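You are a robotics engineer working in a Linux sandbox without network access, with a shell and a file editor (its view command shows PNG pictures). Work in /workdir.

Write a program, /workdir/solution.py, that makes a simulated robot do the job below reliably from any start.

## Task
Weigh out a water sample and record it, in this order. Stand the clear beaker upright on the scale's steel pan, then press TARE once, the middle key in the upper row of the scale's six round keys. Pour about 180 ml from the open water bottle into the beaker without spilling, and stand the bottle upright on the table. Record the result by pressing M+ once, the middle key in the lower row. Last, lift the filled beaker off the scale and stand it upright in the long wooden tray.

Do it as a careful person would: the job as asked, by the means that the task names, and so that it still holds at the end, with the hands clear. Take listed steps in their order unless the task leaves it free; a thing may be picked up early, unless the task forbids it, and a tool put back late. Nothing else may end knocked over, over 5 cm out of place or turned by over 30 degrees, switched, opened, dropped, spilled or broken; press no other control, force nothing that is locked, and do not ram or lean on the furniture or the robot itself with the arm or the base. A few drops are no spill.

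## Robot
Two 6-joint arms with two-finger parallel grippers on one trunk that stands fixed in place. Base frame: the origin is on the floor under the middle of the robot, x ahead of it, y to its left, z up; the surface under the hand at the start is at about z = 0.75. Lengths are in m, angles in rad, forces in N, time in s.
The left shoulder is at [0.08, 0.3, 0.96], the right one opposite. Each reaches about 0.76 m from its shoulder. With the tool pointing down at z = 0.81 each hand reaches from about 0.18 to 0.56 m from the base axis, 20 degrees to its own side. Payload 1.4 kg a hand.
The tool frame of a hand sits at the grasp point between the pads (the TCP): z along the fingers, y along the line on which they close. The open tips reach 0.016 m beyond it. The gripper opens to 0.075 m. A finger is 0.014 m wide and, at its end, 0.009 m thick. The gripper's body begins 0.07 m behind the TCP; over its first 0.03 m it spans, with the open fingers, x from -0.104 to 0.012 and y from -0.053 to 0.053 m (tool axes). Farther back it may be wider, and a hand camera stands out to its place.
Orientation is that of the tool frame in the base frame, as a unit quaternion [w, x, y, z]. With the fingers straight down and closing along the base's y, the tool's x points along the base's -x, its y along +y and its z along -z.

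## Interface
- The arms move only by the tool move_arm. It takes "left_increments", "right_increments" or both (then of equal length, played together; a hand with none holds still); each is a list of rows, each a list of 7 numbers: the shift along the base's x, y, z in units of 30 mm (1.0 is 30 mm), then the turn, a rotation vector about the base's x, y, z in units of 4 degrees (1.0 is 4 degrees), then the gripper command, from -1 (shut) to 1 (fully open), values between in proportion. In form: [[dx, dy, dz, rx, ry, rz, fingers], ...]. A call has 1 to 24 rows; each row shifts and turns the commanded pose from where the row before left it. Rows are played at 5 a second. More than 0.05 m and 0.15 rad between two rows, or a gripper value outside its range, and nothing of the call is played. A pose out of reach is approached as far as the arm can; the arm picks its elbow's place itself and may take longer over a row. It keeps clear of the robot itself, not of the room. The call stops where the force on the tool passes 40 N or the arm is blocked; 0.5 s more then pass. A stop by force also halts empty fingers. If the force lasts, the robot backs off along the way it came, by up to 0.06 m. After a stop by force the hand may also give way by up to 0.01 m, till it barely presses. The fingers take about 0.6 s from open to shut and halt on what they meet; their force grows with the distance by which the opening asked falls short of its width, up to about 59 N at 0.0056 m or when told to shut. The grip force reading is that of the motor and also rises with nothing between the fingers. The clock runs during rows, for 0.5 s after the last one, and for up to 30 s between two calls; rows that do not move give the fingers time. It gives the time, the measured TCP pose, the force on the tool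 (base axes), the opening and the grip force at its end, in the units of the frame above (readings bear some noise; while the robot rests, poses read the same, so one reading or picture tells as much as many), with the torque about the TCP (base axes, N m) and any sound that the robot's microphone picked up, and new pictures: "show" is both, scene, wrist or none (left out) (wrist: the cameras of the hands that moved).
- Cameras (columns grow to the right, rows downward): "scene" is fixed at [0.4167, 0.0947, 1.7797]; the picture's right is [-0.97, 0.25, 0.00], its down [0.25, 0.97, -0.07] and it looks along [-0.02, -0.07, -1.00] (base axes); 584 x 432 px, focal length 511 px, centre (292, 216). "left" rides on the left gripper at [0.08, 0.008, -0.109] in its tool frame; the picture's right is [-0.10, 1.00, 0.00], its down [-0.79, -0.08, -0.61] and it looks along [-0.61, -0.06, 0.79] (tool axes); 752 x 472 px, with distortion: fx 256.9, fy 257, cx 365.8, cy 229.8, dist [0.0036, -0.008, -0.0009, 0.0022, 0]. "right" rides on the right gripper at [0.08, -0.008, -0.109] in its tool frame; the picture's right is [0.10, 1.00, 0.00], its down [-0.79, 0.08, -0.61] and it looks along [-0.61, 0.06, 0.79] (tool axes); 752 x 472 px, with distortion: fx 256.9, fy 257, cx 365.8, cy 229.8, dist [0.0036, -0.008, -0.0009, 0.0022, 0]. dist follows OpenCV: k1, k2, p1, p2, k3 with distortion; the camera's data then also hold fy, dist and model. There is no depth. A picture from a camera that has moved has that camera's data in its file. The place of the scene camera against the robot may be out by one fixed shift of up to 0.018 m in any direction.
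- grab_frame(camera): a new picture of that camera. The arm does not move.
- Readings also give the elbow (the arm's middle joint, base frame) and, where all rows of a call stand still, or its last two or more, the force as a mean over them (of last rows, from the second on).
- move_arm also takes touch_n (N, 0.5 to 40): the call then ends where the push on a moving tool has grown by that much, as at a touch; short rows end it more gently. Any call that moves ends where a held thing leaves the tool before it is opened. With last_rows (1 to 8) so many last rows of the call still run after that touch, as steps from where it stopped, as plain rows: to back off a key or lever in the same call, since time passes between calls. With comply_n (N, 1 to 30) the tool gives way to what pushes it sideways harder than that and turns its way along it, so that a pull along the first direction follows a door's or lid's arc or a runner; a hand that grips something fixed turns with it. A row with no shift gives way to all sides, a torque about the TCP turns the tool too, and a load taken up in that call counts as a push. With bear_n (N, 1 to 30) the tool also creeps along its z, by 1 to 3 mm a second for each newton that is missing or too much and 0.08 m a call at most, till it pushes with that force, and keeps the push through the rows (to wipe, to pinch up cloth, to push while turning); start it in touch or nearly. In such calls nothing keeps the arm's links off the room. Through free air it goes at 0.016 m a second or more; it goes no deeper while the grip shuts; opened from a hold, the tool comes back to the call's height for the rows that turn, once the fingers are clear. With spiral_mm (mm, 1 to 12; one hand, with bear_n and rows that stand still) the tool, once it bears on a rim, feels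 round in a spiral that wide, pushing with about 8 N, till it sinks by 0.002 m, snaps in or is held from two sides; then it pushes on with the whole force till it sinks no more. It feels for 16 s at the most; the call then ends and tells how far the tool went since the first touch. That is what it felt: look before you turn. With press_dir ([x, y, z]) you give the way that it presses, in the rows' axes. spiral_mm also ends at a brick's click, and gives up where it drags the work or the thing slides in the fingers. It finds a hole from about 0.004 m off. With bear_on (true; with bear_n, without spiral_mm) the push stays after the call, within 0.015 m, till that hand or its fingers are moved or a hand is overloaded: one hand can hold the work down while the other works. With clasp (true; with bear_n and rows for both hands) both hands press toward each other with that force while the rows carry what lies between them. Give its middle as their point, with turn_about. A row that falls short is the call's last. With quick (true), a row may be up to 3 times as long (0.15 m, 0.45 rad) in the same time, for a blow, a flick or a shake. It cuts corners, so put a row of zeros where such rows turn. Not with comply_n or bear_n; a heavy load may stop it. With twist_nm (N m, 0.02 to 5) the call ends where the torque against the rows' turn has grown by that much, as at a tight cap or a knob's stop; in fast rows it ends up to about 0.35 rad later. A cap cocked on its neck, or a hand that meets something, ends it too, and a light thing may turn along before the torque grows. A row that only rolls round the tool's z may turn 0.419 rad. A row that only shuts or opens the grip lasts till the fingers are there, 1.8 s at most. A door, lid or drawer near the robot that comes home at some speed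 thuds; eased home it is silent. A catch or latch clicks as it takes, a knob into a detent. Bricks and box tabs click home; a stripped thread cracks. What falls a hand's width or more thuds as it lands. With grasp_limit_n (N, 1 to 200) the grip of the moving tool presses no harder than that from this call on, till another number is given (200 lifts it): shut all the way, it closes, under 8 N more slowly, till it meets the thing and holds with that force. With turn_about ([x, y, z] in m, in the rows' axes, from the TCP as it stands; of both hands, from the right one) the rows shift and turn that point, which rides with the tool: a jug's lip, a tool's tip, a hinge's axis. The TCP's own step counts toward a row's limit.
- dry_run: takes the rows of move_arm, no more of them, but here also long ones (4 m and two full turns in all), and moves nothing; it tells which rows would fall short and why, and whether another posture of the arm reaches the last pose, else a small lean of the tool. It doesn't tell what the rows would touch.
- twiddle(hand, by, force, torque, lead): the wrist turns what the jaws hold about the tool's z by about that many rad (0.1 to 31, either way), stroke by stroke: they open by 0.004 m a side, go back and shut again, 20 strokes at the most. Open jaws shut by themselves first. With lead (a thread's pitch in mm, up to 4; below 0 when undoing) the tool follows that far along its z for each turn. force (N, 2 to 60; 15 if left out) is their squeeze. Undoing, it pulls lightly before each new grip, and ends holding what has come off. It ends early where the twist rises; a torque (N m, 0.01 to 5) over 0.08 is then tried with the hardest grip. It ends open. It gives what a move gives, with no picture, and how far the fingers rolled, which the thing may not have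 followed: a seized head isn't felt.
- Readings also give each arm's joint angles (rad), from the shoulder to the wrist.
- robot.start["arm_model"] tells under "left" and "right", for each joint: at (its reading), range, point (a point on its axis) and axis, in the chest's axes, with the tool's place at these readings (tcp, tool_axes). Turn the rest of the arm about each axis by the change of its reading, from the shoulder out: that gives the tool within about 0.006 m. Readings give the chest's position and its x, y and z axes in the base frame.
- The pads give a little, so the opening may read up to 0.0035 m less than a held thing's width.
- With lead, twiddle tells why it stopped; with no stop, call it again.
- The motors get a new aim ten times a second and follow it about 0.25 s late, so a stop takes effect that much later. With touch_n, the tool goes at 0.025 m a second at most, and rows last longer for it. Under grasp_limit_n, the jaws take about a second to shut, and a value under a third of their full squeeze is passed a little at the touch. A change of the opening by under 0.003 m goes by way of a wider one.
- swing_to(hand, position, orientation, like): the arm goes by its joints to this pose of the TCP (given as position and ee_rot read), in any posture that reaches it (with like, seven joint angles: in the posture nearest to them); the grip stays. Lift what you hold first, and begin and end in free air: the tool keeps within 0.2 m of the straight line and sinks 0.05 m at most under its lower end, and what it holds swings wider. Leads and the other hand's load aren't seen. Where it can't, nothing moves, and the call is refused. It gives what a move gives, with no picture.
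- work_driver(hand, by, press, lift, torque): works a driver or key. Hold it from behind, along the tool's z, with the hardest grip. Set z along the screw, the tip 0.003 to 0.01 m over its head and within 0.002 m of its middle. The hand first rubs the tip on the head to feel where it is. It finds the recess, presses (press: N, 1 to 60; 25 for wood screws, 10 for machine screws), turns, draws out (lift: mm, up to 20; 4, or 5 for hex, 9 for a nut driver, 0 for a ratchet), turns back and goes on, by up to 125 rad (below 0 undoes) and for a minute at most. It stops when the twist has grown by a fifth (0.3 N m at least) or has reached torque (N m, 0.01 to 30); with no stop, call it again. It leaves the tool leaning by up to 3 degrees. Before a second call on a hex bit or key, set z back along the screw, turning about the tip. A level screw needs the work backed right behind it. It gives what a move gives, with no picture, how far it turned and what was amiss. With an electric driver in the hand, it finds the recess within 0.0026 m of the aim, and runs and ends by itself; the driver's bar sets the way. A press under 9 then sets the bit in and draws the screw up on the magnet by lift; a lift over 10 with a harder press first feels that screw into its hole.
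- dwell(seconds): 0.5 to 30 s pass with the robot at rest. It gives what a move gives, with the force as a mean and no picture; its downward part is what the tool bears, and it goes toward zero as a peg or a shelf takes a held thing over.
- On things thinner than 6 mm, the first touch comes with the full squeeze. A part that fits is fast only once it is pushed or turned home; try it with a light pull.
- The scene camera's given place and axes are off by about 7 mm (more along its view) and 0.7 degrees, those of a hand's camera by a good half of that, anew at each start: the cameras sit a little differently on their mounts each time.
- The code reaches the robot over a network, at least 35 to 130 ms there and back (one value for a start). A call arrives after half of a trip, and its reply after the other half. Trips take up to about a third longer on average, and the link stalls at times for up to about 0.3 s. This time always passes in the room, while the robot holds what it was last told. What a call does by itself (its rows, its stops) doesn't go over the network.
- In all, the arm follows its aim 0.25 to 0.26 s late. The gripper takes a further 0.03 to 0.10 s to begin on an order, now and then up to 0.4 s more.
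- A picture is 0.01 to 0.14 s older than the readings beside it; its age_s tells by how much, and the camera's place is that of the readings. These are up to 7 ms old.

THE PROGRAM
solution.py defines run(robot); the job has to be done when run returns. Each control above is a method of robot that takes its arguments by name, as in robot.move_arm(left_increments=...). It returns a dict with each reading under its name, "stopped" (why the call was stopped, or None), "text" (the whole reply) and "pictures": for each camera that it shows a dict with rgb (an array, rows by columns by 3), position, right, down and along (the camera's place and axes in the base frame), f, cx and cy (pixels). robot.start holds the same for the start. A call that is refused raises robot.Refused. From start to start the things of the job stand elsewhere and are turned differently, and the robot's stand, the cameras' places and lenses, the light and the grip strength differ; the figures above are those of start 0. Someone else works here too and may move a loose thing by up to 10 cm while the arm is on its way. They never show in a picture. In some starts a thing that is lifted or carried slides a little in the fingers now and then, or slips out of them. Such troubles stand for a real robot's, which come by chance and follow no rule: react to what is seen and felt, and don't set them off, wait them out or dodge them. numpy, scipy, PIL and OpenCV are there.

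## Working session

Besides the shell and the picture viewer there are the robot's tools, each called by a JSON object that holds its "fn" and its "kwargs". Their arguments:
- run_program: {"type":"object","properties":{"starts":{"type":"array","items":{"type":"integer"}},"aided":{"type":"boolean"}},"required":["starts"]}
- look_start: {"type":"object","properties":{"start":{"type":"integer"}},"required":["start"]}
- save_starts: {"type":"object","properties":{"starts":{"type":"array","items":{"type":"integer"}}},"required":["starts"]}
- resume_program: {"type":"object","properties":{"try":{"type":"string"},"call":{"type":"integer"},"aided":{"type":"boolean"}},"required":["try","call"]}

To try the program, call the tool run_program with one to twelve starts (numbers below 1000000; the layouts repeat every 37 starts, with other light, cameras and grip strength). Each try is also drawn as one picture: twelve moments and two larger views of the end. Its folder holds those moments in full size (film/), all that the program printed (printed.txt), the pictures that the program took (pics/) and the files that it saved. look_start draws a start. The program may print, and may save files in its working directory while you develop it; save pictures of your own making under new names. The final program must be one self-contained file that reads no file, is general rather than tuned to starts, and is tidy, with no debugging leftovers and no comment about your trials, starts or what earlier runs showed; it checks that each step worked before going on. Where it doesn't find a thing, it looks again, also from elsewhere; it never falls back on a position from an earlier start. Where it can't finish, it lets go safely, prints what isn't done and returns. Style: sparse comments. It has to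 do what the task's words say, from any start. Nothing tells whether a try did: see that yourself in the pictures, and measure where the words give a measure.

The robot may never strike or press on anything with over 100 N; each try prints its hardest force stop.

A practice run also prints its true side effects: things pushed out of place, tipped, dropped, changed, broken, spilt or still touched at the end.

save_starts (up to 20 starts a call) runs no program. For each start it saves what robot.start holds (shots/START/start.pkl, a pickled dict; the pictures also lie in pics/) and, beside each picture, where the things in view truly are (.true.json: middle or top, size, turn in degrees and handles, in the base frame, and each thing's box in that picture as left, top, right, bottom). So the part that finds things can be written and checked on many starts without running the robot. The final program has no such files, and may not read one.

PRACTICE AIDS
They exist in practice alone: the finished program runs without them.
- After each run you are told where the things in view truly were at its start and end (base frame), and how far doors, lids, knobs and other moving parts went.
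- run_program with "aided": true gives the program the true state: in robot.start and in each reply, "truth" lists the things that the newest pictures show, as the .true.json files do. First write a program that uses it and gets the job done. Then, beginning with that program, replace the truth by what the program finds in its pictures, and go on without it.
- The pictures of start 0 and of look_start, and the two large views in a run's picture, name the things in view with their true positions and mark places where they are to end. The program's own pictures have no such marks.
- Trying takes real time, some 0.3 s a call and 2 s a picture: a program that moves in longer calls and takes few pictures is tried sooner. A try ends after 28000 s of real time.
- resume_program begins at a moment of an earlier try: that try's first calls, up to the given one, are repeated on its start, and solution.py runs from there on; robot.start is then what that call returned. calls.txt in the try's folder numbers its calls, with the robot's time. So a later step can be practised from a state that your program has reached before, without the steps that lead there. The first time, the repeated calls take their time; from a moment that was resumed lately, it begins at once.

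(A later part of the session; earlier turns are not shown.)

{"fn": "run_program", "kwargs": {"starts": [55,65,66,67,68,69], "aided": true}}

```text
start 55: the program ran to its end; ended at 380 s after 255 calls; force stops 0; side effects: none; picture: runs/026_start55/film.png
truly, at the start (base frame, m): lab beaker middle [0.624, -0.09, 0.797], turned -86.0 degrees; weighing surface top [0.588, 0.177, 0.857], turned 0.0 degrees; tare key middle [0.65, 0.047, 0.821], slid to -0.0 (shut 0.0, open 0.001); water bottle middle [0.495, -0.092, 0.856], turned -150.0 degrees; work table top [0.807, -0.2, 0.75], turned 0.0 degrees; weight tray top [0.54, -0.21, 0.756], turned 0.0 degrees; steel weighing bowl middle [0.45, -0.35, 0.774], turned 0.0 degrees; scale power switch middle [0.47, 0.141, 0.805], turned to 12.0 degrees (shut -12.0, open 12.0); wooden weight tray middle [0.54, -0.21, 0.758], turned 0.0 degrees; steel scale pan middle [0.588, 0.177, 0.851], turned 0.0 degrees; bench scale middle [0.588, 0.151, 0.802], turned 0.0 degrees; ballast tub middle [0.528, -0.512, 0.793], turned 28.0 degrees; nut middle [0.713, -0.351, 0.758], turned 31.0 degrees; yellow sample dish middle [0.72, -0.34, 0.763], turned 0.0 degrees; nut middle [0.722, -0.346, 0.766], turned 17.0 degrees; unit key middle [0.668, 0.047, 0.821], slid to -0.0 (shut 0.0, open 0.001)
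truly, at the end (base frame, m): lab beaker middle [0.539, -0.203, 0.803], turned -96.0 degrees; weighing surface top [0.588, 0.177, 0.857], turned 0.0 degrees; tare key middle [0.65, 0.047, 0.821], slid to -0.0 (shut 0.0, open 0.001); water bottle middle [0.626, 0.375, 0.856], turned -147.0 degrees; work table top [0.807, -0.2, 0.75], turned 0.0 degrees; weight tray top [0.54, -0.21, 0.756], turned 0.0 degrees; steel weighing bowl middle [0.45, -0.35, 0.774], turned 0.0 degrees; wooden weight tray middle [0.54, -0.21, 0.758], turned 0.0 degrees; scale power switch middle [0.47, 0.141, 0.805], turned to 12.0 degrees (shut -12.0, open 12.0); steel scale pan middle [0.588, 0.177, 0.851], turned 0.0 degrees; bench scale middle [0.588, 0.151, 0.802], turned 0.0 degrees; ballast tub middle [0.528, -0.512, 0.793], turned 28.0 degrees; nut middle [0.703, -0.337, 0.758], turned 13.0 degrees; pieces key middle [0.627, 0.032, 0.809], slid to -0.0 (shut 0.0, open 0.001); zero key middle [0.632, 0.047, 0.821], slid to -0.0 (shut 0.0, open 0.001); nut middle [0.713, -0.351, 0.758], turned 31.0 degrees
truly, parts that move: tare key slides from 0 (shut) to 1 (open) mm: -0 at the start, -0 to 1 on the way, -0 at the end; scale power switch turns from -12 (shut) to 12 (open) degrees: 12 at the start, 12 to 12 on the way, 12 at the end; unit key slides from 0 (shut) to 1 (open) mm: -0 at the start, -0 to -0 on the way, -0 at the end; cal key slides from 0 (shut) to 1 (open) mm: -0 at the start, -0 to -0 on the way, -0 at the end; pieces key slides from 0 (shut) to 1 (open) mm: -0 at the start, -0 to -0 on the way, -0 at the end; zero key slides from 0 (shut) to 1 (open) mm: -0 at the start, -0 to -0 on the way, -0 at the end; memory plus key slides from 0 (shut) to 1 (open) mm: -0 at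 the start, -0 to 1.1 on the way, -0 at the end; weight case lid turns from 0 (shut) to 105 (open) degrees: -0 at the start, -0 to -0 on the way, -0 at the end
Done: 178 g of water weighed out and recorded.

start 65: the program ran to its end; ended at 450 s after 324 calls; force stops 0; side effects: none; picture: runs/026_start65/film.png
truly, at the start (base frame, m): lab beaker middle [0.588, -0.071, 0.797], turned 56.0 degrees; weighing surface top [0.588, 0.177, 0.857], turned 0.0 degrees; tare key middle [0.65, 0.047, 0.821], slid to -0.0 (shut 0.0, open 0.001); water bottle middle [0.426, -0.07, 0.856], turned -110.0 degrees; work table top [0.807, -0.2, 0.75], turned 0.0 degrees; memory plus key middle [0.645, 0.032, 0.809], slid to -0.0 (shut 0.0, open 0.001); weight tray top [0.54, -0.21, 0.756], turned 0.0 degrees; steel weighing bowl middle [0.45, -0.35, 0.774], turned 0.0 degrees; scale power switch middle [0.47, 0.141, 0.805], turned to 12.0 degrees (shut -12.0, open 12.0); wooden weight tray middle [0.54, -0.21, 0.758], turned 0.0 degrees; steel scale pan middle [0.588, 0.177, 0.851], turned 0.0 degrees; bench scale middle [0.588, 0.151, 0.802], turned 0.0 degrees; ballast tub middle [0.528, -0.512, 0.793], turned 28.0 degrees; nut middle [0.713, -0.351, 0.758], turned 31.0 degrees; yellow sample dish middle [0.72, -0.34, 0.763], turned 0.0 degrees; nut middle [0.722, -0.346, 0.766], turned 17.0 degrees
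truly, at the end (base frame, m): lab beaker middle [0.54, -0.203, 0.803], turned 48.0 degrees; weighing surface top [0.588, 0.177, 0.857], turned 0.0 degrees; water bottle middle [0.627, 0.373, 0.856], turned -75.0 degrees; work table top [0.807, -0.2, 0.75], turned 0.0 degrees; weight tray top [0.54, -0.21, 0.756], turned 0.0 degrees; steel weighing bowl middle [0.45, -0.35, 0.774], turned 0.0 degrees; wooden weight tray middle [0.54, -0.21, 0.758], turned 0.0 degrees; scale power switch middle [0.47, 0.141, 0.805], turned to 12.0 degrees (shut -12.0, open 12.0); steel scale pan middle [0.588, 0.177, 0.851], turned 0.0 degrees; bench scale middle [0.588, 0.151, 0.802], turned 0.0 degrees; ballast tub middle [0.528, -0.512, 0.793], turned 28.0 degrees; nut middle [0.703, -0.337, 0.758], turned 13.0 degrees; zero key middle [0.632, 0.047, 0.821], slid to -0.0 (shut 0.0, open 0.001); nut middle [0.713, -0.351, 0.758], turned 31.0 degrees; nut middle [0.722, -0.346, 0.766], turned 17.0 degrees; yellow sample dish middle [0.72, -0.34, 0.763], turned 0.0 degrees
truly, parts that move: tare key slides from 0 (shut) to 1 (open) mm: -0 at the start, -0 to 1.2 on the way, -0 at the end; memory plus key slides from 0 (shut) to 1 (open) mm: -0 at the start, -0 to 1.1 on the way, -0 at the end; scale power switch turns from -12 (shut) to 12 (open) degrees: 12 at the start, 12 to 12 on the way, 12 at the end; zero key slides from 0 (shut) to 1 (open) mm: -0 at the start, -0 to -0 on the way, -0 at the end; pieces key slides from 0 (shut) to 1 (open) mm: -0 at the start, -0 to -0 on the way, -0 at the end; cal key slides from 0 (shut) to 1 (open) mm: -0 at the start, -0 to -0 on the way, -0 at the end; unit key slides from 0 (shut) to 1 (open) mm: -0 at the start, -0 to -0 on the way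, -0 at the end; weight case lid turns from 0 (shut) to 105 (open) degrees: -0 at the start, -0 to -0 on the way, -0 at the end
Setback: the bottle has slipped.
Done: 180 g of water weighed out and recorded.

start 66: the program ran to its end; ended at 390 s after 252 calls; force stops 0; side effects: none; picture: runs/026_start66/film.png
truly, at the start (base frame, m): lab beaker middle [0.592, -0.081, 0.797], turned -98.0 degrees; weighing surface top [0.588, 0.177, 0.857], turned 0.0 degrees; tare key middle [0.65, 0.047, 0.821], slid to -0.0 (shut 0.0, open 0.001); water bottle middle [0.399, 0.06, 0.856], turned -137.0 degrees; work table top [0.807, -0.2, 0.75], turned 0.0 degrees; memory plus key middle [0.645, 0.032, 0.809], slid to -0.0 (shut 0.0, open 0.001); weight tray top [0.54, -0.21, 0.756], turned 0.0 degrees; steel weighing bowl middle [0.45, -0.35, 0.774], turned 0.0 degrees; scale power switch middle [0.47, 0.141, 0.805], turned to 12.0 degrees (shut -12.0, open 12.0); wooden weight tray middle [0.54, -0.21, 0.758], turned 0.0 degrees; steel scale pan middle [0.588, 0.177, 0.851], turned 0.0 degrees; bench scale middle [0.588, 0.151, 0.802], turned 0.0 degrees; ballast tub middle [0.528, -0.512, 0.793], turned 28.0 degrees; nut middle [0.713, -0.351, 0.758], turned 31.0 degrees; soup spoon middle [0.625, -0.55, 0.759], turned 79.0 degrees; yellow sample dish middle [0.72, -0.34, 0.763], turned 0.0 degrees
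truly, at the end (base frame, m): lab beaker middle [0.534, -0.2, 0.803], turned -105.0 degrees; weighing surface top [0.588, 0.177, 0.857], turned 0.0 degrees; water bottle middle [0.622, 0.376, 0.856], turned -74.0 degrees; work table top [0.807, -0.2, 0.75], turned 0.0 degrees; weight tray top [0.54, -0.21, 0.756], turned 0.0 degrees; steel weighing bowl middle [0.45, -0.35, 0.774], turned 0.0 degrees; wooden weight tray middle [0.54, -0.21, 0.758], turned 0.0 degrees; scale power switch middle [0.47, 0.141, 0.805], turned to 12.0 degrees (shut -12.0, open 12.0); steel scale pan middle [0.588, 0.177, 0.851], turned 0.0 degrees; bench scale middle [0.588, 0.151, 0.802], turned 0.0 degrees; ballast tub middle [0.528, -0.512, 0.793], turned 28.0 degrees; pieces key middle [0.627, 0.032, 0.809], slid to -0.0 (shut 0.0, open 0.001); nut middle [0.703, -0.337, 0.758], turned 13.0 degrees; zero key middle [0.632, 0.047, 0.821], slid to -0.0 (shut 0.0, open 0.001); nut middle [0.713, -0.351, 0.758], turned 31.0 degrees; nut middle [0.722, -0.346, 0.766], turned 17.0 degrees
truly, parts that move: tare key slides from 0 (shut) to 1 (open) mm: -0 at the start, -0 to 1.2 on the way, -0 at the end; memory plus key slides from 0 (shut) to 1 (open) mm: -0 at the start, -0 to 1 on the way, -0 at the end; scale power switch turns from -12 (shut) to 12 (open) degrees: 12 at the start, 12 to 12 on the way, 12 at the end; zero key slides from 0 (shut) to 1 (open) mm: -0 at the start, -0 to -0 on the way, -0 at the end; pieces key slides from 0 (shut) to 1 (open) mm: -0 at the start, -0 to -0 on the way, -0 at the end; cal key slides from 0 (shut) to 1 (open) mm: -0 at the start, -0 to -0 on the way, -0 at the end; unit key slides from 0 (shut) to 1 (open) mm: -0 at the start, -0 to -0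 on the way, -0 at the end; weight case lid turns from 0 (shut) to 105 (open) degrees: -0 at the start, -0 to -0 on the way, -0 at the end
Done: 177 g of water weighed out and recorded.

start 67: the program ran to its end; ended at 377 s after 254 calls; force stops 0; side effects: none; picture: runs/026_start67/film.png
truly, at the start (base frame, m): lab beaker middle [0.691, -0.076, 0.797], turned -131.0 degrees; weighing surface top [0.638, 0.177, 0.857], turned 0.0 degrees; tare key middle [0.7, 0.047, 0.821], slid to -0.0 (shut 0.0, open 0.001); water bottle middle [0.454, -0.08, 0.856], turned -114.0 degrees; memory plus key middle [0.695, 0.032, 0.809], slid to -0.0 (shut 0.0, open 0.001); weight tray top [0.59, -0.21, 0.756], turned 0.0 degrees; steel weighing bowl middle [0.5, -0.35, 0.774], turned 0.0 degrees; scale power switch middle [0.52, 0.141, 0.805], turned to 12.0 degrees (shut -12.0, open 12.0); wooden weight tray middle [0.59, -0.21, 0.758], turned 0.0 degrees; steel scale pan middle [0.638, 0.177, 0.851], turned 0.0 degrees; bench scale middle [0.638, 0.151, 0.802], turned 0.0 degrees; ballast tub middle [0.578, -0.512, 0.793], turned 28.0 degrees; soup spoon middle [0.675, -0.55, 0.759], turned 79.0 degrees; zero key middle [0.682, 0.047, 0.821], slid to -0.0 (shut 0.0, open 0.001); yellow sample dish middle [0.77, -0.34, 0.763], turned 0.0 degrees; nut middle [0.772, -0.346, 0.766], turned 17.0 degrees
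truly, at the end (base frame, m): lab beaker middle [0.586, -0.204, 0.803], turned -141.0 degrees; weighing surface top [0.638, 0.177, 0.857], turned 0.0 degrees; tare key middle [0.7, 0.047, 0.821], slid to -0.0 (shut 0.0, open 0.001); water bottle middle [0.676, 0.378, 0.856], turned -105.0 degrees; work table top [0.857, -0.2, 0.75], turned 0.0 degrees; memory plus key middle [0.695, 0.032, 0.809], slid to -0.0 (shut 0.0, open 0.001); weight tray top [0.59, -0.21, 0.756], turned 0.0 degrees; steel weighing bowl middle [0.5, -0.35, 0.774], turned 0.0 degrees; wooden weight tray middle [0.59, -0.21, 0.758], turned 0.0 degrees; scale power switch middle [0.52, 0.141, 0.805], turned to 12.0 degrees (shut -12.0, open 12.0); steel scale pan middle [0.638, 0.177, 0.851], turned 0.0 degrees; ballast tub middle [0.578, -0.512, 0.793], turned 28.0 degrees; bench scale middle [0.638, 0.151, 0.802], turned 0.0 degrees; nut middle [0.753, -0.337, 0.758], turned 13.0 degrees; pieces key middle [0.677, 0.032, 0.809], slid to -0.0 (shut 0.0, open 0.001); zero key middle [0.682, 0.047, 0.821], slid to -0.0 (shut 0.0, open 0.001)
truly, parts that move: tare key slides from 0 (shut) to 1 (open) mm: -0 at the start, -0 to 0.7 on the way, -0 at the end; memory plus key slides from 0 (shut) to 1 (open) mm: -0 at the start, -0 to 1.1 on the way, -0 at the end; scale power switch turns from -12 (shut) to 12 (open) degrees: 12 at the start, 12 to 12 on the way, 12 at the end; zero key slides from 0 (shut) to 1 (open) mm: -0 at the start, -0 to -0 on the way, -0 at the end; pieces key slides from 0 (shut) to 1 (open) mm: -0 at the start, -0 to -0 on the way, -0 at the end; cal key slides from 0 (shut) to 1 (open) mm: -0 at the start, -0 to -0 on the way, -0 at the end; unit key slides from 0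 (shut) to 1 (open) mm: -0 at the start, -0 to -0 on the way, -0 at the end; weight case lid turns from 0 (shut) to 105 (open) degrees: -0 at the start, -0 to -0 on the way, -0 at the end
Done: 179 g of water weighed out and recorded.

start 68: the program ran to its end; ended at 194 s after 102 calls; force stops 0; side effects: none; picture: runs/026_start68/film.png
truly, at the start (base frame, m): lab beaker middle [0.543, -0.037, 0.797], turned -155.0 degrees; weighing surface top [0.638, 0.227, 0.857], turned 0.0 degrees; tare key middle [0.7, 0.097, 0.821], slid to -0.0 (shut 0.0, open 0.001); water bottle middle [0.448, 0.09, 0.856], turned -169.0 degrees; work table top [0.857, -0.15, 0.75], turned 0.0 degrees; memory plus key middle [0.695, 0.082, 0.809], slid to -0.0 (shut 0.0, open 0.001); weight tray top [0.59, -0.16, 0.756], turned 0.0 degrees; steel weighing bowl middle [0.5, -0.3, 0.774], turned 0.0 degrees; scale power switch middle [0.52, 0.191, 0.805], turned to 12.0 degrees (shut -12.0, open 12.0); steel scale pan middle [0.638, 0.227, 0.851], turned 0.0 degrees; ballast tub middle [0.578, -0.462, 0.793], turned 28.0 degrees; bench scale middle [0.638, 0.201, 0.802], turned 0.0 degrees; wooden weight tray middle [0.59, -0.16, 0.758], turned 0.0 degrees; zero key middle [0.682, 0.097, 0.821], slid to -0.0 (shut 0.0, open 0.001); soup spoon middle [0.675, -0.5, 0.759], turned 79.0 degrees; pieces key middle [0.677, 0.082, 0.809], slid to -0.0 (shut 0.0, open 0.001)
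truly, at the end (base frame, m): lab beaker middle [0.583, 0.185, 0.904], turned -141.0 degrees; tare key middle [0.7, 0.097, 0.821], slid to -0.0 (shut 0.0, open 0.001); water bottle middle [0.672, 0.425, 0.856], turned -107.0 degrees; work table top [0.857, -0.15, 0.75], turned 0.0 degrees; memory plus key middle [0.695, 0.082, 0.809], slid to -0.0 (shut 0.0, open 0.001); steel scale pan middle [0.638, 0.227, 0.851], turned 0.0 degrees; wooden weight tray middle [0.59, -0.16, 0.758], turned 0.0 degrees; pieces key middle [0.677, 0.082, 0.809], slid to -0.0 (shut 0.0, open 0.001); zero key middle [0.682, 0.097, 0.821], slid to -0.0 (shut 0.0, open 0.001); bench scale middle [0.638, 0.201, 0.802], turned 0.0 degrees; cal key middle [0.713, 0.082, 0.809], slid to -0.0 (shut 0.0, open 0.001); unit key middle [0.718, 0.097, 0.821], slid to -0.0 (shut 0.0, open 0.001); scale power switch middle [0.52, 0.191, 0.805], turned to 12.0 degrees (shut -12.0, open 12.0); steel weighing bowl middle [0.5, -0.3, 0.774], turned 0.0 degrees; nut middle [0.753, -0.287, 0.758], turned 13.0 degrees; nut middle [0.772, -0.286, 0.758], turned 51.0 degrees
truly, parts that move: tare key slides from 0 (shut) to 1 (open) mm: -0 at the start, -0 to -0 on the way, -0 at the end; memory plus key slides from 0 (shut) to 1 (open) mm: -0 at the start, -0 to -0 on the way, -0 at the end; scale power switch turns from -12 (shut) to 12 (open) degrees: 12 at the start, 12 to 12 on the way, 12 at the end; zero key slides from 0 (shut) to 1 (open) mm: -0 at the start, -0 to -0 on the way, -0 at the end; pieces key slides from 0 (shut) to 1 (open) mm: -0 at the start, -0 to -0 on the way, -0 at the end; cal key slides from 0 (shut) to 1 (open) mm: -0 at the start, -0 to -0 on the way, -0 at the end; unit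 key slides from 0 (shut) to 1 (open) mm: -0 at the start, -0 to -0 on the way, -0 at the end; weight case lid turns from 0 (shut) to 105 (open) degrees: -0 at the start, -0 to -0 on the way, -0 at the end
Stopped because the place is out of the right arm's reach. Not done: press TARE; pour the sample and stand the bottle on the table; press M+; stand the beaker in the tray.

start 69: the program ran to its end; ended at 407 s after 270 calls; force stops 0; side effects: none; picture: runs/026_start69/film.png
truly, at the start (base frame, m): lab beaker middle [0.555, -0.069, 0.797], turned -166.0 degrees; weighing surface top [0.588, 0.177, 0.857], turned 0.0 degrees; tare key middle [0.65, 0.047, 0.821], slid to -0.0 (shut 0.0, open 0.001); water bottle middle [0.41, 0.05, 0.856], turned 148.0 degrees; work table top [0.807, -0.2, 0.75], turned 0.0 degrees; memory plus key middle [0.645, 0.032, 0.809], slid to -0.0 (shut 0.0, open 0.001); weight tray top [0.54, -0.21, 0.756], turned 0.0 degrees; steel weighing bowl middle [0.45, -0.35, 0.774], turned 0.0 degrees; scale power switch middle [0.47, 0.141, 0.805], turned to 12.0 degrees (shut -12.0, open 12.0); wooden weight tray middle [0.54, -0.21, 0.758], turned 0.0 degrees; steel scale pan middle [0.588, 0.177, 0.851], turned 0.0 degrees; bench scale middle [0.588, 0.151, 0.802], turned 0.0 degrees; ballast tub middle [0.528, -0.512, 0.793], turned 28.0 degrees; nut middle [0.703, -0.337, 0.758], turned 13.0 degrees; nut middle [0.713, -0.351, 0.758], turned 31.0 degrees; soup spoon middle [0.625, -0.55, 0.759], turned 79.0 degrees
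truly, at the end (base frame, m): lab beaker middle [0.533, -0.206, 0.803], turned 179.0 degrees; weighing surface top [0.588, 0.177, 0.857], turned 0.0 degrees; tare key middle [0.65, 0.047, 0.821], slid to -0.0 (shut 0.0, open 0.001); water bottle middle [0.626, 0.375, 0.856], turned -149.0 degrees; work table top [0.807, -0.2, 0.75], turned 0.0 degrees; weight tray top [0.54, -0.21, 0.756], turned 0.0 degrees; steel weighing bowl middle [0.45, -0.35, 0.774], turned 0.0 degrees; wooden weight tray middle [0.54, -0.21, 0.758], turned 0.0 degrees; scale power switch middle [0.47, 0.141, 0.805], turned to 12.0 degrees (shut -12.0, open 12.0); steel scale pan middle [0.588, 0.177, 0.851], turned 0.0 degrees; bench scale middle [0.588, 0.151, 0.802], turned 0.0 degrees; ballast tub middle [0.528, -0.512, 0.793], turned 28.0 degrees; pieces key middle [0.627, 0.032, 0.809], slid to -0.0 (shut 0.0, open 0.001); nut middle [0.703, -0.337, 0.758], turned 13.0 degrees; zero key middle [0.632, 0.047, 0.821], slid to -0.0 (shut 0.0, open 0.001); nut middle [0.713, -0.351, 0.758], turned 31.0 degrees
truly, parts that move: tare key slides from 0 (shut) to 1 (open) mm: -0 at the start, -0 to 0.9 on the way, -0 at the end; memory plus key slides from 0 (shut) to 1 (open) mm: -0 at the start, -0 to 0.9 on the way, -0 at the end; scale power switch turns from -12 (shut) to 12 (open) degrees: 12 at the start, 12 to 12 on the way, 12 at the end; zero key slides from 0 (shut) to 1 (open) mm: -0 at the start, -0 to -0 on the way, -0 at the end; pieces key slides from 0 (shut) to 1 (open) mm: -0 at the start, -0 to -0 on the way, -0 at the end; cal key slides from 0 (shut) to 1 (open) mm: -0 at the start, -0 to -0 on the way, -0 at the end; unit key slides from 0 (shut) to 1 (open) mm: -0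 at the start, -0 to -0 on the way, -0 at the end; weight case lid turns from 0 (shut) to 105 (open) degrees: -0 at the start, -0 to -0 on the way, -0 at the end
Done: 177 g of water weighed out and recorded.
```

```bash
cd /workdir; ls; ls runs | tail -20; wc -l dev/src/*; cat runs/026_start68/out.txt | tail -60
```

```text
dev
mont.py
pics
runs
shots
show.py
solution.py
start0
tab.py
024_start55
024_start57
024_start58
024_start59
024_start60
024_start61
024_start62
024_start64
025_start55
025_start58
025_start59
025_start61
025_start62
025_start64
026_start55
026_start65
026_start66
026_start67
026_start68
026_start69
  272 dev/src/10_arm.py
   93 dev/src/20_view.py
  204 dev/src/30_panel.py
   43 dev/src/40_display.py
  184 dev/src/50_things.py
  571 dev/src/90_job.py
 1367 total
[71 144s] HELD beaker [553. -25. 890.] tilt 0 slide in tool [-2.8  1.1  5.2] fresh
[72 148s]    r 15 at [589 200 975] err [0.1 0.1 0.4] [-0.4  0.3  0.2] gap 0.07 F [4.7, 4.8, 0.9]
[73 148s] HELD beaker [592. 204. 912.] tilt 2 slide in tool [-21.6   0.    2.4] fresh
[73 148s] == beaker down
[74 150s]    r 4 at [588 200 965] err [-0.8  0.2  5.3] [ 0.2 -0.3  0.1] gap 0.07 F [9.7, 8.5, 0.3]
[75 150s] HELD beaker [587. 201. 878.] tilt 0 slide in tool [2.7 0.4 4.9] fresh
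[76 152s]    r 8 at [588 202 950] err [-0.6  2.  12.5] [ 0.7 -0.9  0.4] gap 0.07 F [-2.7, -3.2, -0.3]
[77 155s]    r 9 at [587 201 943] err [-1.9  1.1  5.2] [ 0.1 -0.4  0.5] gap 0.07 F [2.1, 1.4, 2.6]
[78 155s] HELD beaker [586. 203. 858.] tilt 0 slide in tool [0.5 1.2 4.9] fresh
[79 156s]    r 4 at [587 201 943] err [0.5 0.2 0.3] [ 0.1  0.  -0.1] gap 0.07 F [0.5, 1.3, 0.4]
[80 158s]    r 5 at [587 201 943] err [0.5 0.1 0.4] [ 0.1  0.  -0.1] gap 0.075 F [1.9, 0.6, 0.8]
[80 158s] == withdraw
[81 160s]    r 8 at [555 169 963] err [ 0.7 -0.8 -5.4] [-0.5  0.6 -0.1] gap 0.075 F [4.4, 3.9, -1.2]
[82 162s]    r 4 at [ 531  147 1007] err [ 2.5  0.9 -7.7] [-0.7  0.3 -0. ] gap 0.075 F [0.3, -0.4, -0.6]
[82 162s] == check pan
[83 164s]    r 7 at [586  -1 985] err [ 1.8 -0.3  0.4] [ 0.2 -0.3 -0.1] gap 0.0003 F [-7.7, -3.0, -1.2]
[84 164s] panel right 0.92 0.71 off [ 1.81 -0.22  1.88  0.89 -0.13  0.11]
[85 164s] FOUND beaker wide [585. 199. 859.] match 0.56 error [-1.6 -2.6  2.3]
[86 164s] display '0098' 1 0.08 3.23 -0.18
[88 168s] display '0098' 1 0.08 3.41 -0.15
[88 168s] == press
[88 168s] little room -0.19
[88 168s] FAILED the place is out of the right arm's reach Traceback (most recent call last):
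  File "solution.py", line 1359, in run
    job.persist(*step)
    ~~~~~~~~~~~^^^^^^^
  File "solution.py", line 1092, in persist
    return step()
  File "solution.py", line 1208, in tare
    self.tared = self.tared or self.press(TARE)
                               ~~~~~~~~~~^^^^^^
  File "solution.py", line 1189, in press
    T = arm.pick(([shifted(T, gap * normal - T[:3, :3] @ PRESS_POINT) for gap in (0, 0.04)] for T in turns), 0.18)[0]
        ~~~~~~~~^^^^^^^^^^^^^^^^^^^^^^^^^^^^^^^^^^^^^^^^^^^^^^^^^^^^^^^^^^^^^^^^^^^^^^^^^^^^^^^^^^^^^^^^^^^^^^^^^^
  File "solution.py", line 176, in pick
    raise Failed(f"the place is out of the {self.hand} arm's reach")
<run_path>.Failed: the place is out of the right arm's reach

[88 168s] == let go
[89 170s]    l 6 at [669 452 846] err [ 1.4 -0.   2.1] [ 0.2 -0.1  0. ] gap 0.059 F [-0.7, -1.5, 2.4]
[89 170s] == bottle down
[90 172s]    l 4 at [664 450 848] err [ -3.8  -1.  -17.8] [-0.4  2.   0.1] gap 0.059 F [3.4, 1.5, -3.9]
[90 172s] HELD bottle [668. 446. 750.] tilt 3 slide in tool [ 4.8 -4.6  9.9] fresh
[91 174s]    l 8 at [665 450 845] err [-2.8 -1.2  1.1] [0.2 0.2 0.1] gap 0.059 F [-3.6, -0.8, 3.9]
[92 176s]    l 9 at [665 450 845] err [-2.6 -0.8  0.4] [0.1 0.2 0.2] gap 0.059 F [-3.8, -1.6, 5.3]
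[92 176s] HELD bottle [669. 446. 750.] tilt 1 slide in tool [ 1.3 -4.7  8.6] fresh
[93 178s]    l 4 at [665 451 846] err [-0.3  1.1  1.4] [-0.  -0.1  0. ] gap 0.059 F [-1.3, 0.0, 0.2]
[94 180s]    l 5 at [665 451 846] err [-0.3  0.9  1.5] [-0.  -0.1  0. ] gap 0.0751 F [0.0, 0.3, 0.0]
[95 181s]    l 4 at [665 451 846] err [-0.1  0.6  0.2] [-0. -0.  0.] gap 0.0751 F [1.1, 0.2, 0.0]
[96 183s]    l 5 at [665 451 846] err [-0.1  0.6  0.2] [-0. -0.  0.] gap 0.0751 F [1.6, 0.6, -0.7]
[96 183s] == withdraw
[97 185s]    l 8 at [619 451 867] err [-1.1  0.6 -4.3] [-0.4  0.6  0.3] gap 0.0751 F [4.3, 1.6, -1.6]
[98 187s]    l 7 at [ 587  450 1014] err [ 2.  -0.7 -0.9] [ 0.1 -0.2  0.2] gap 0.0751 F [-9.6, -2.6, -4.5]
[98 187s] == let go
[99 189s]    r 6 at [587   0 984] err [ 2.2 -0.1  0.3] [ 0.3 -0.3 -0. ] gap 0.0003 F [-4.9, -0.9, -0.8]
[100 190s]    r 4 at [587   1 985] err [0.6 1.  0.8] [ 0.1 -0.2  0. ] gap 0.0003 F [-1.3, -0.1, 0.1]
[100 190s] == withdraw
[101 192s]    r 8 at [ 562  -34 1007] err [ 2.9  1.7 -2.8] [-0.1 -0.1 -0. ] gap 0.0003 F [6.2, 2.3, 2.1]
[102 194s]    r 4 at [ 538  -62 1014] err [ 1.   0.5 -1.3] [ 0. -0. -0.] gap 0.0003 F [4.5, 2.4, 1.8]
[102 194s] cpu 76
```

```bash
cd /workdir; cat dev/src/10_arm.py
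```

```text
"""Weighs out a water sample on the bench scale and stands it in the wooden tray.

The right hand moves the beaker, presses the keys and reads the display; the left hand pours.
Both arms are calibrated on the scale's printed panel, and all things are found with the hand cameras.
"""
import time
from contextlib import suppress

import cv2
import numpy as np
from scipy.spatial.transform import Rotation

X, Y, Z = np.eye(3)
TABLE = 0.75
BODY_FRONT, BODY_TOP, WRIST_RADIUS = 0.205, 0.88, 0.04
inv, norm, rad = np.linalg.inv, np.linalg.norm, np.radians


class Failed(Exception):
    """A step that could not be finished."""


class Setback(Failed):
    """A mishap after which the step can be begun again."""


def turn(vector):
    return cv2.Rodrigues(np.asarray(vector, float))[0]


def turn_vector(R):
    return Rotation.from_matrix(R).as_rotvec()


def frame(R, p):
    T = np.eye(4)
    T[:3, :3], T[:3, 3] = R, p
    return T


def shifted(T, by):
    return frame(T[:3, :3], T[:3, 3] + by)


def apply(T, points):
    return np.asarray(points) @ T[:3, :3].T + T[:3, 3]


def apart(A, B):
    """Shift and turn that lead from frame A to frame B."""
    return np.r_[B[:3, 3] - A[:3, 3], turn_vector(B[:3, :3] @ A[:3, :3].T)]


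def level(heading):
    return np.array([np.cos(rad(heading)), np.sin(rad(heading)), 0.0])


def bearing(vector):
    return np.degrees(np.arctan2(vector[1], vector[0]))


def aim(p, heading, lift, roll=0.0):
    """Tool frame at p; a lift of 0 degrees points the fingers down, 90 along the heading."""
    return frame(turn(Z * rad(heading)) @ turn(-Y * rad(lift)) @ np.diag([-1.0, 1, -1]) @ turn(Z * rad(roll)), p)


def eased(rows):
    s = np.arange(1, rows + 1) / rows
    return s * s * (3 - 2 * s)


class Chain:
    """Kinematics of one arm."""

    def __init__(self, model, chest):
        used = [i for i, axis in enumerate(model["axis"]) if any(axis)]
        self.home = np.array(model["at"])[used]
        self.low, self.high = np.array(model["range"])[used].T
        self.points = np.array(model["point"])[used] + chest
        self.axes = np.array(model["axis"])[used]
        self.axes /= norm(self.axes, axis=1)[:, None]
        self.tool = frame(Rotation.from_matrix(np.array(model["tool_axes"]).T).as_matrix(), np.add(model["tcp"], chest))
        upper, fore = np.diff(self.points[1:4], axis=0)
        straight = self.home[2] - np.arccos(upper @ fore / norm(upper) / norm(fore))
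        self.low[2] = straight + 0.12

    def walk(self, q):
        R, p, points, axes = np.eye(3), np.zeros(3), [], []
        for point, axis, angle in zip(self.points, self.axes, q - self.home):
            points.append(R @ point + p)
            axes.append(R @ axis)
            R = R @ turn(axis * angle)
            p = points[-1] - R @ point
        return frame(R, p) @ self.tool, np.array(points), np.array(axes)

    def pose(self, q):
        return self.walk(q)[0]

    def jacobian(self, q, point=(0, 0, 0)):
        T, points, axes = self.walk(q)
        return np.r_[np.cross(axes, apply(T, point) - points).T, axes.T]

    def solve(self, target, q, offset=0.0):
        """Joint angles near q for a tool frame, and how far they miss it."""
        weight = np.array([1, 1, 1, 0.2, 0.2, 0.2])
        for _ in range(30):
            T, points, axes = self.walk(q + offset)
            error = apart(T, target) * weight
            if norm(error) < 3e-5:
                break
            J = np.r_[np.cross(axes, T[:3, 3] - points).T, axes.T] * weight[:, None]
            pull = J.T @ error
            J[:, ((q <= self.low) & (pull < 0)) | ((q >= self.high) & (pull > 0))] = 0
            step = J.T @ np.linalg.solve(J @ J.T + 1e-5 * np.eye(6), error)
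            q = np.clip(q + step * min(1, 0.4 / (np.abs(step).max() + 1e-9)), self.low, self.high)
            if np.abs(step).max() < 1e-5:
                break
        return q, norm(error)


class Arm:
    """Moves one arm in true coordinates, making up for its soft joints, their friction and the load."""

    STIFFNESS = np.array([80, 80, 80, 10, 10, 10.0])
    FRICTION = rad([0.2, 0.6, 0.45, 0.3, 0.35, 0.25])
    STRAIN = rad(4.7)

    def __init__(self, robot, hand):
        self.robot, self.hand = robot, hand
        self.chain = Chain(robot.start["arm_model"][hand], robot.start["chest position"])
        self.shoulder = self.chain.points[0]
        self.q = self.chain.home
        self.read(robot.start)
        self.goal, self.command = self.q.copy(), self.q.copy()
        self.offset, self.way = np.zeros((2, 6))
        self.force, self.point = np.zeros((2, 3))
        self.grip = 1.0
        self.given_mount = inv(self.chain.pose(self.q)) @ camera_frame(robot.start["pictures"][hand])
        self.mount = self.given_mount
        self.tips, self.backdrop = None, [robot.start["pictures"][hand]["rgb"][..., 1]]
        self.held, self.clicks, self.wall = None, 0, np.inf

    def read(self, reply):
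        w, x, y, z = reply[self.hand + "_ee_rot"]
        T = frame(Rotation.from_quat([x, y, z, w]).as_matrix(), reply[self.hand + "_position"])
        self.q = self.chain.solve(T, np.delete(reply[self.hand + "_joint angles"], 2))[0]
        self.gap, self.clock = reply[self.hand + "_finger_gap"], reply["clock"]

    @property
    def pose(self):
        return self.chain.pose(self.q + self.offset)

    @property
    def planned(self):
        return self.chain.pose(self.goal + self.offset)

    def room(self, target):
        """The least angle that a joint has left at this pose, sparing the elbow most; below 0 out of reach."""
        q, miss = self.chain.solve(target, self.chain.home, self.offset)
        T, joints, _ = self.chain.walk(q + self.offset)
        eye = apply(T, self.mount[:3, 3])
        miss = max(miss, min(BODY_FRONT - eye[0], BODY_TOP - eye[2]), joints[:, 1].max() + WRIST_RADIUS - self.wall)
        left = np.minimum(q - self.chain.low, self.chain.high - q) * [1, 1, 0.3, 1, 1, 1]
        return left.min() if miss < 5e-4 else -10 * miss

    def pick(self, plans, margin=0.12):
        """The first plan, a list of tool frames, that leaves the joints this much room, else the roomiest."""
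        tried = []
        for plan in plans:
            tried.append((min(self.room(T) for T in plan), plan))
            if tried[-1][0] >= margin:
                return plan
        room, plan = max(tried, key=lambda t: t[0])
        note('little room', round(room, 2))  #dbg
        if room < -0.05:
            raise Failed(f"the place is out of the {self.hand} arm's reach")
        return plan

    def sag(self, force):
        return self.chain.jacobian(self.goal, self.point)[:3].T @ force / self.STIFFNESS

    def follow(self, goals, force=None, rest=1, **options):
        """Play joint goals, one a row, while the force that the tool exerts goes over to a new value."""
        force = self.force if force is None else np.asarray(force, float)
        commands = []
        for s, goal in zip(eased(len(goals)), goals):
            self.way = np.clip(self.way + (goal - self.goal) / rad(0.15), -1, 1)
            self.goal = goal
            command = goal + self.sag(self.force + s * (force - self.force)) + self.way * self.FRICTION
            command = np.clip(command, self.chain.low + 0.005, self.chain.high - 0.005)
            last = commands[-1] if commands else self.command
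            step = apart(self.chain.pose(last), self.chain.pose(command))
            parts = 1 + int(max(norm(step[:3]) / 0.045, norm(step[3:]) / 0.135))
            commands += list(np.linspace(last, command, parts + 1)[1:])
        self.force = force
        commands += commands[-1:] * rest
        # A call that ends with a joint far from its command counts as blocked, so friction is left a share of the load.
        lead = self.sag(force) + self.way * self.FRICTION
        slack = (np.clip(lead, -self.STRAIN, self.STRAIN) - lead) * (lead * self.way > 0)
        for first in range(0, len(commands), 23):
            part = commands[first:first + 23]
            self.play(part + [part[-1] + slack] if slack.any() else part, options)

    def play(self, commands, options):
        poses = [self.chain.pose(q) for q in [self.command] + commands]
        units = np.repeat([0.03, rad(4)], 3)
        rows = [(apart(A, B) / units).tolist() + [self.grip] for A, B in zip(poses, poses[1:])]
        reply = self.robot.move_arm(**{self.hand + "_increments": rows}, **options)
        self.read(reply)
        self.command = commands[-1]
        self.clicks += sum(line.count("click") for line in reply["text"].splitlines() if "heard" in line)
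        trace(self, reply, len(rows))  #dbg
        if reply["stopped"] or ("out of reach" in reply["text"] and norm(apart(self.planned, self.pose)[:3]) > 0.015):
            self.hold_here()
            raise Setback(f"the {self.hand} arm did not get there ({reply['stopped'] or 'out of reach'})")

    def hold_here(self):
        """Set the commanded pose afresh, so that the arm bears its load where it is."""
        self.goal, self.way = self.q.copy(), np.zeros(6)
        self.command = self.q + self.sag(self.force)
        T = self.chain.pose(self.command)
        with suppress(self.robot.Refused):
            self.read(self.robot.swing_to(hand=self.hand, position=T[:3, 3].tolist(), like=np.insert(self.command, 2, 0).tolist(),
                                          orientation=np.roll(Rotation.from_matrix(T[:3, :3]).as_quat(), 1).tolist()))

    def trace(self, targets, **options):
        """Go through these tool frames, one a row."""
        goals = [self.goal]
        for target in targets:
            goals.append(self.chain.solve(target, goals[-1], self.offset)[0])
        self.follow(goals[1:], **options)

    def move(self, target, speed=0.1, **options):
        """Go on a straight line."""
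        start = self.planned
        step = apart(start, target)
        rows = 2 + int(5 * max(norm(step[:3]), 0.2 * norm(step[3:])) / speed)
        self.trace([frame(turn(s * step[3:]) @ start[:3, :3], start[:3, 3] + s * step[:3]) for s in eased(rows)], **options)

    def travel(self, target):
        self.move(target, 0.16)

    def shift(self, by, speed, **options):
        self.move(shifted(self.planned, by), speed, **options)

    def point_at(self, place, point, along, within, rounds=2):
        """Use the wrist, the finest part of the arm, to bring a point of the tool onto a line through a place."""
        across = np.eye(3) - np.outer(along, along)
        for _ in range(rounds):
            error = across @ (place - apply(self.pose, point))
            if norm(error) < within:
                break
            J = across @ self.chain.jacobian(self.q + self.offset, point)[:3] * [0, 0, 0, 1, 1, 0]
            step = J.T @ np.linalg.solve(J @ J.T + 3e-3 * np.eye(3), error)
            self.follow([self.goal + np.clip(step, -0.06, 0.06)])

    def relax(self):
        """Stop pushing and stay where the arm has got to."""
        self.goal, self.way = self.q.copy(), np.zeros(6)
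        self.follow([self.goal] * 3, force=np.zeros(3))

    def fingers(self, grip, squeeze=200):
        self.grip = grip
        self.follow([self.goal], rest=4, grasp_limit_n=squeeze)

    def look(self):
        view = View(self, self.robot.grab_frame(camera=self.hand)["pictures"][self.hand])
        if self.gap > 0.073:
            self.backdrop = self.backdrop[-4:] + [view.rgb[..., 1]]
        return view
```

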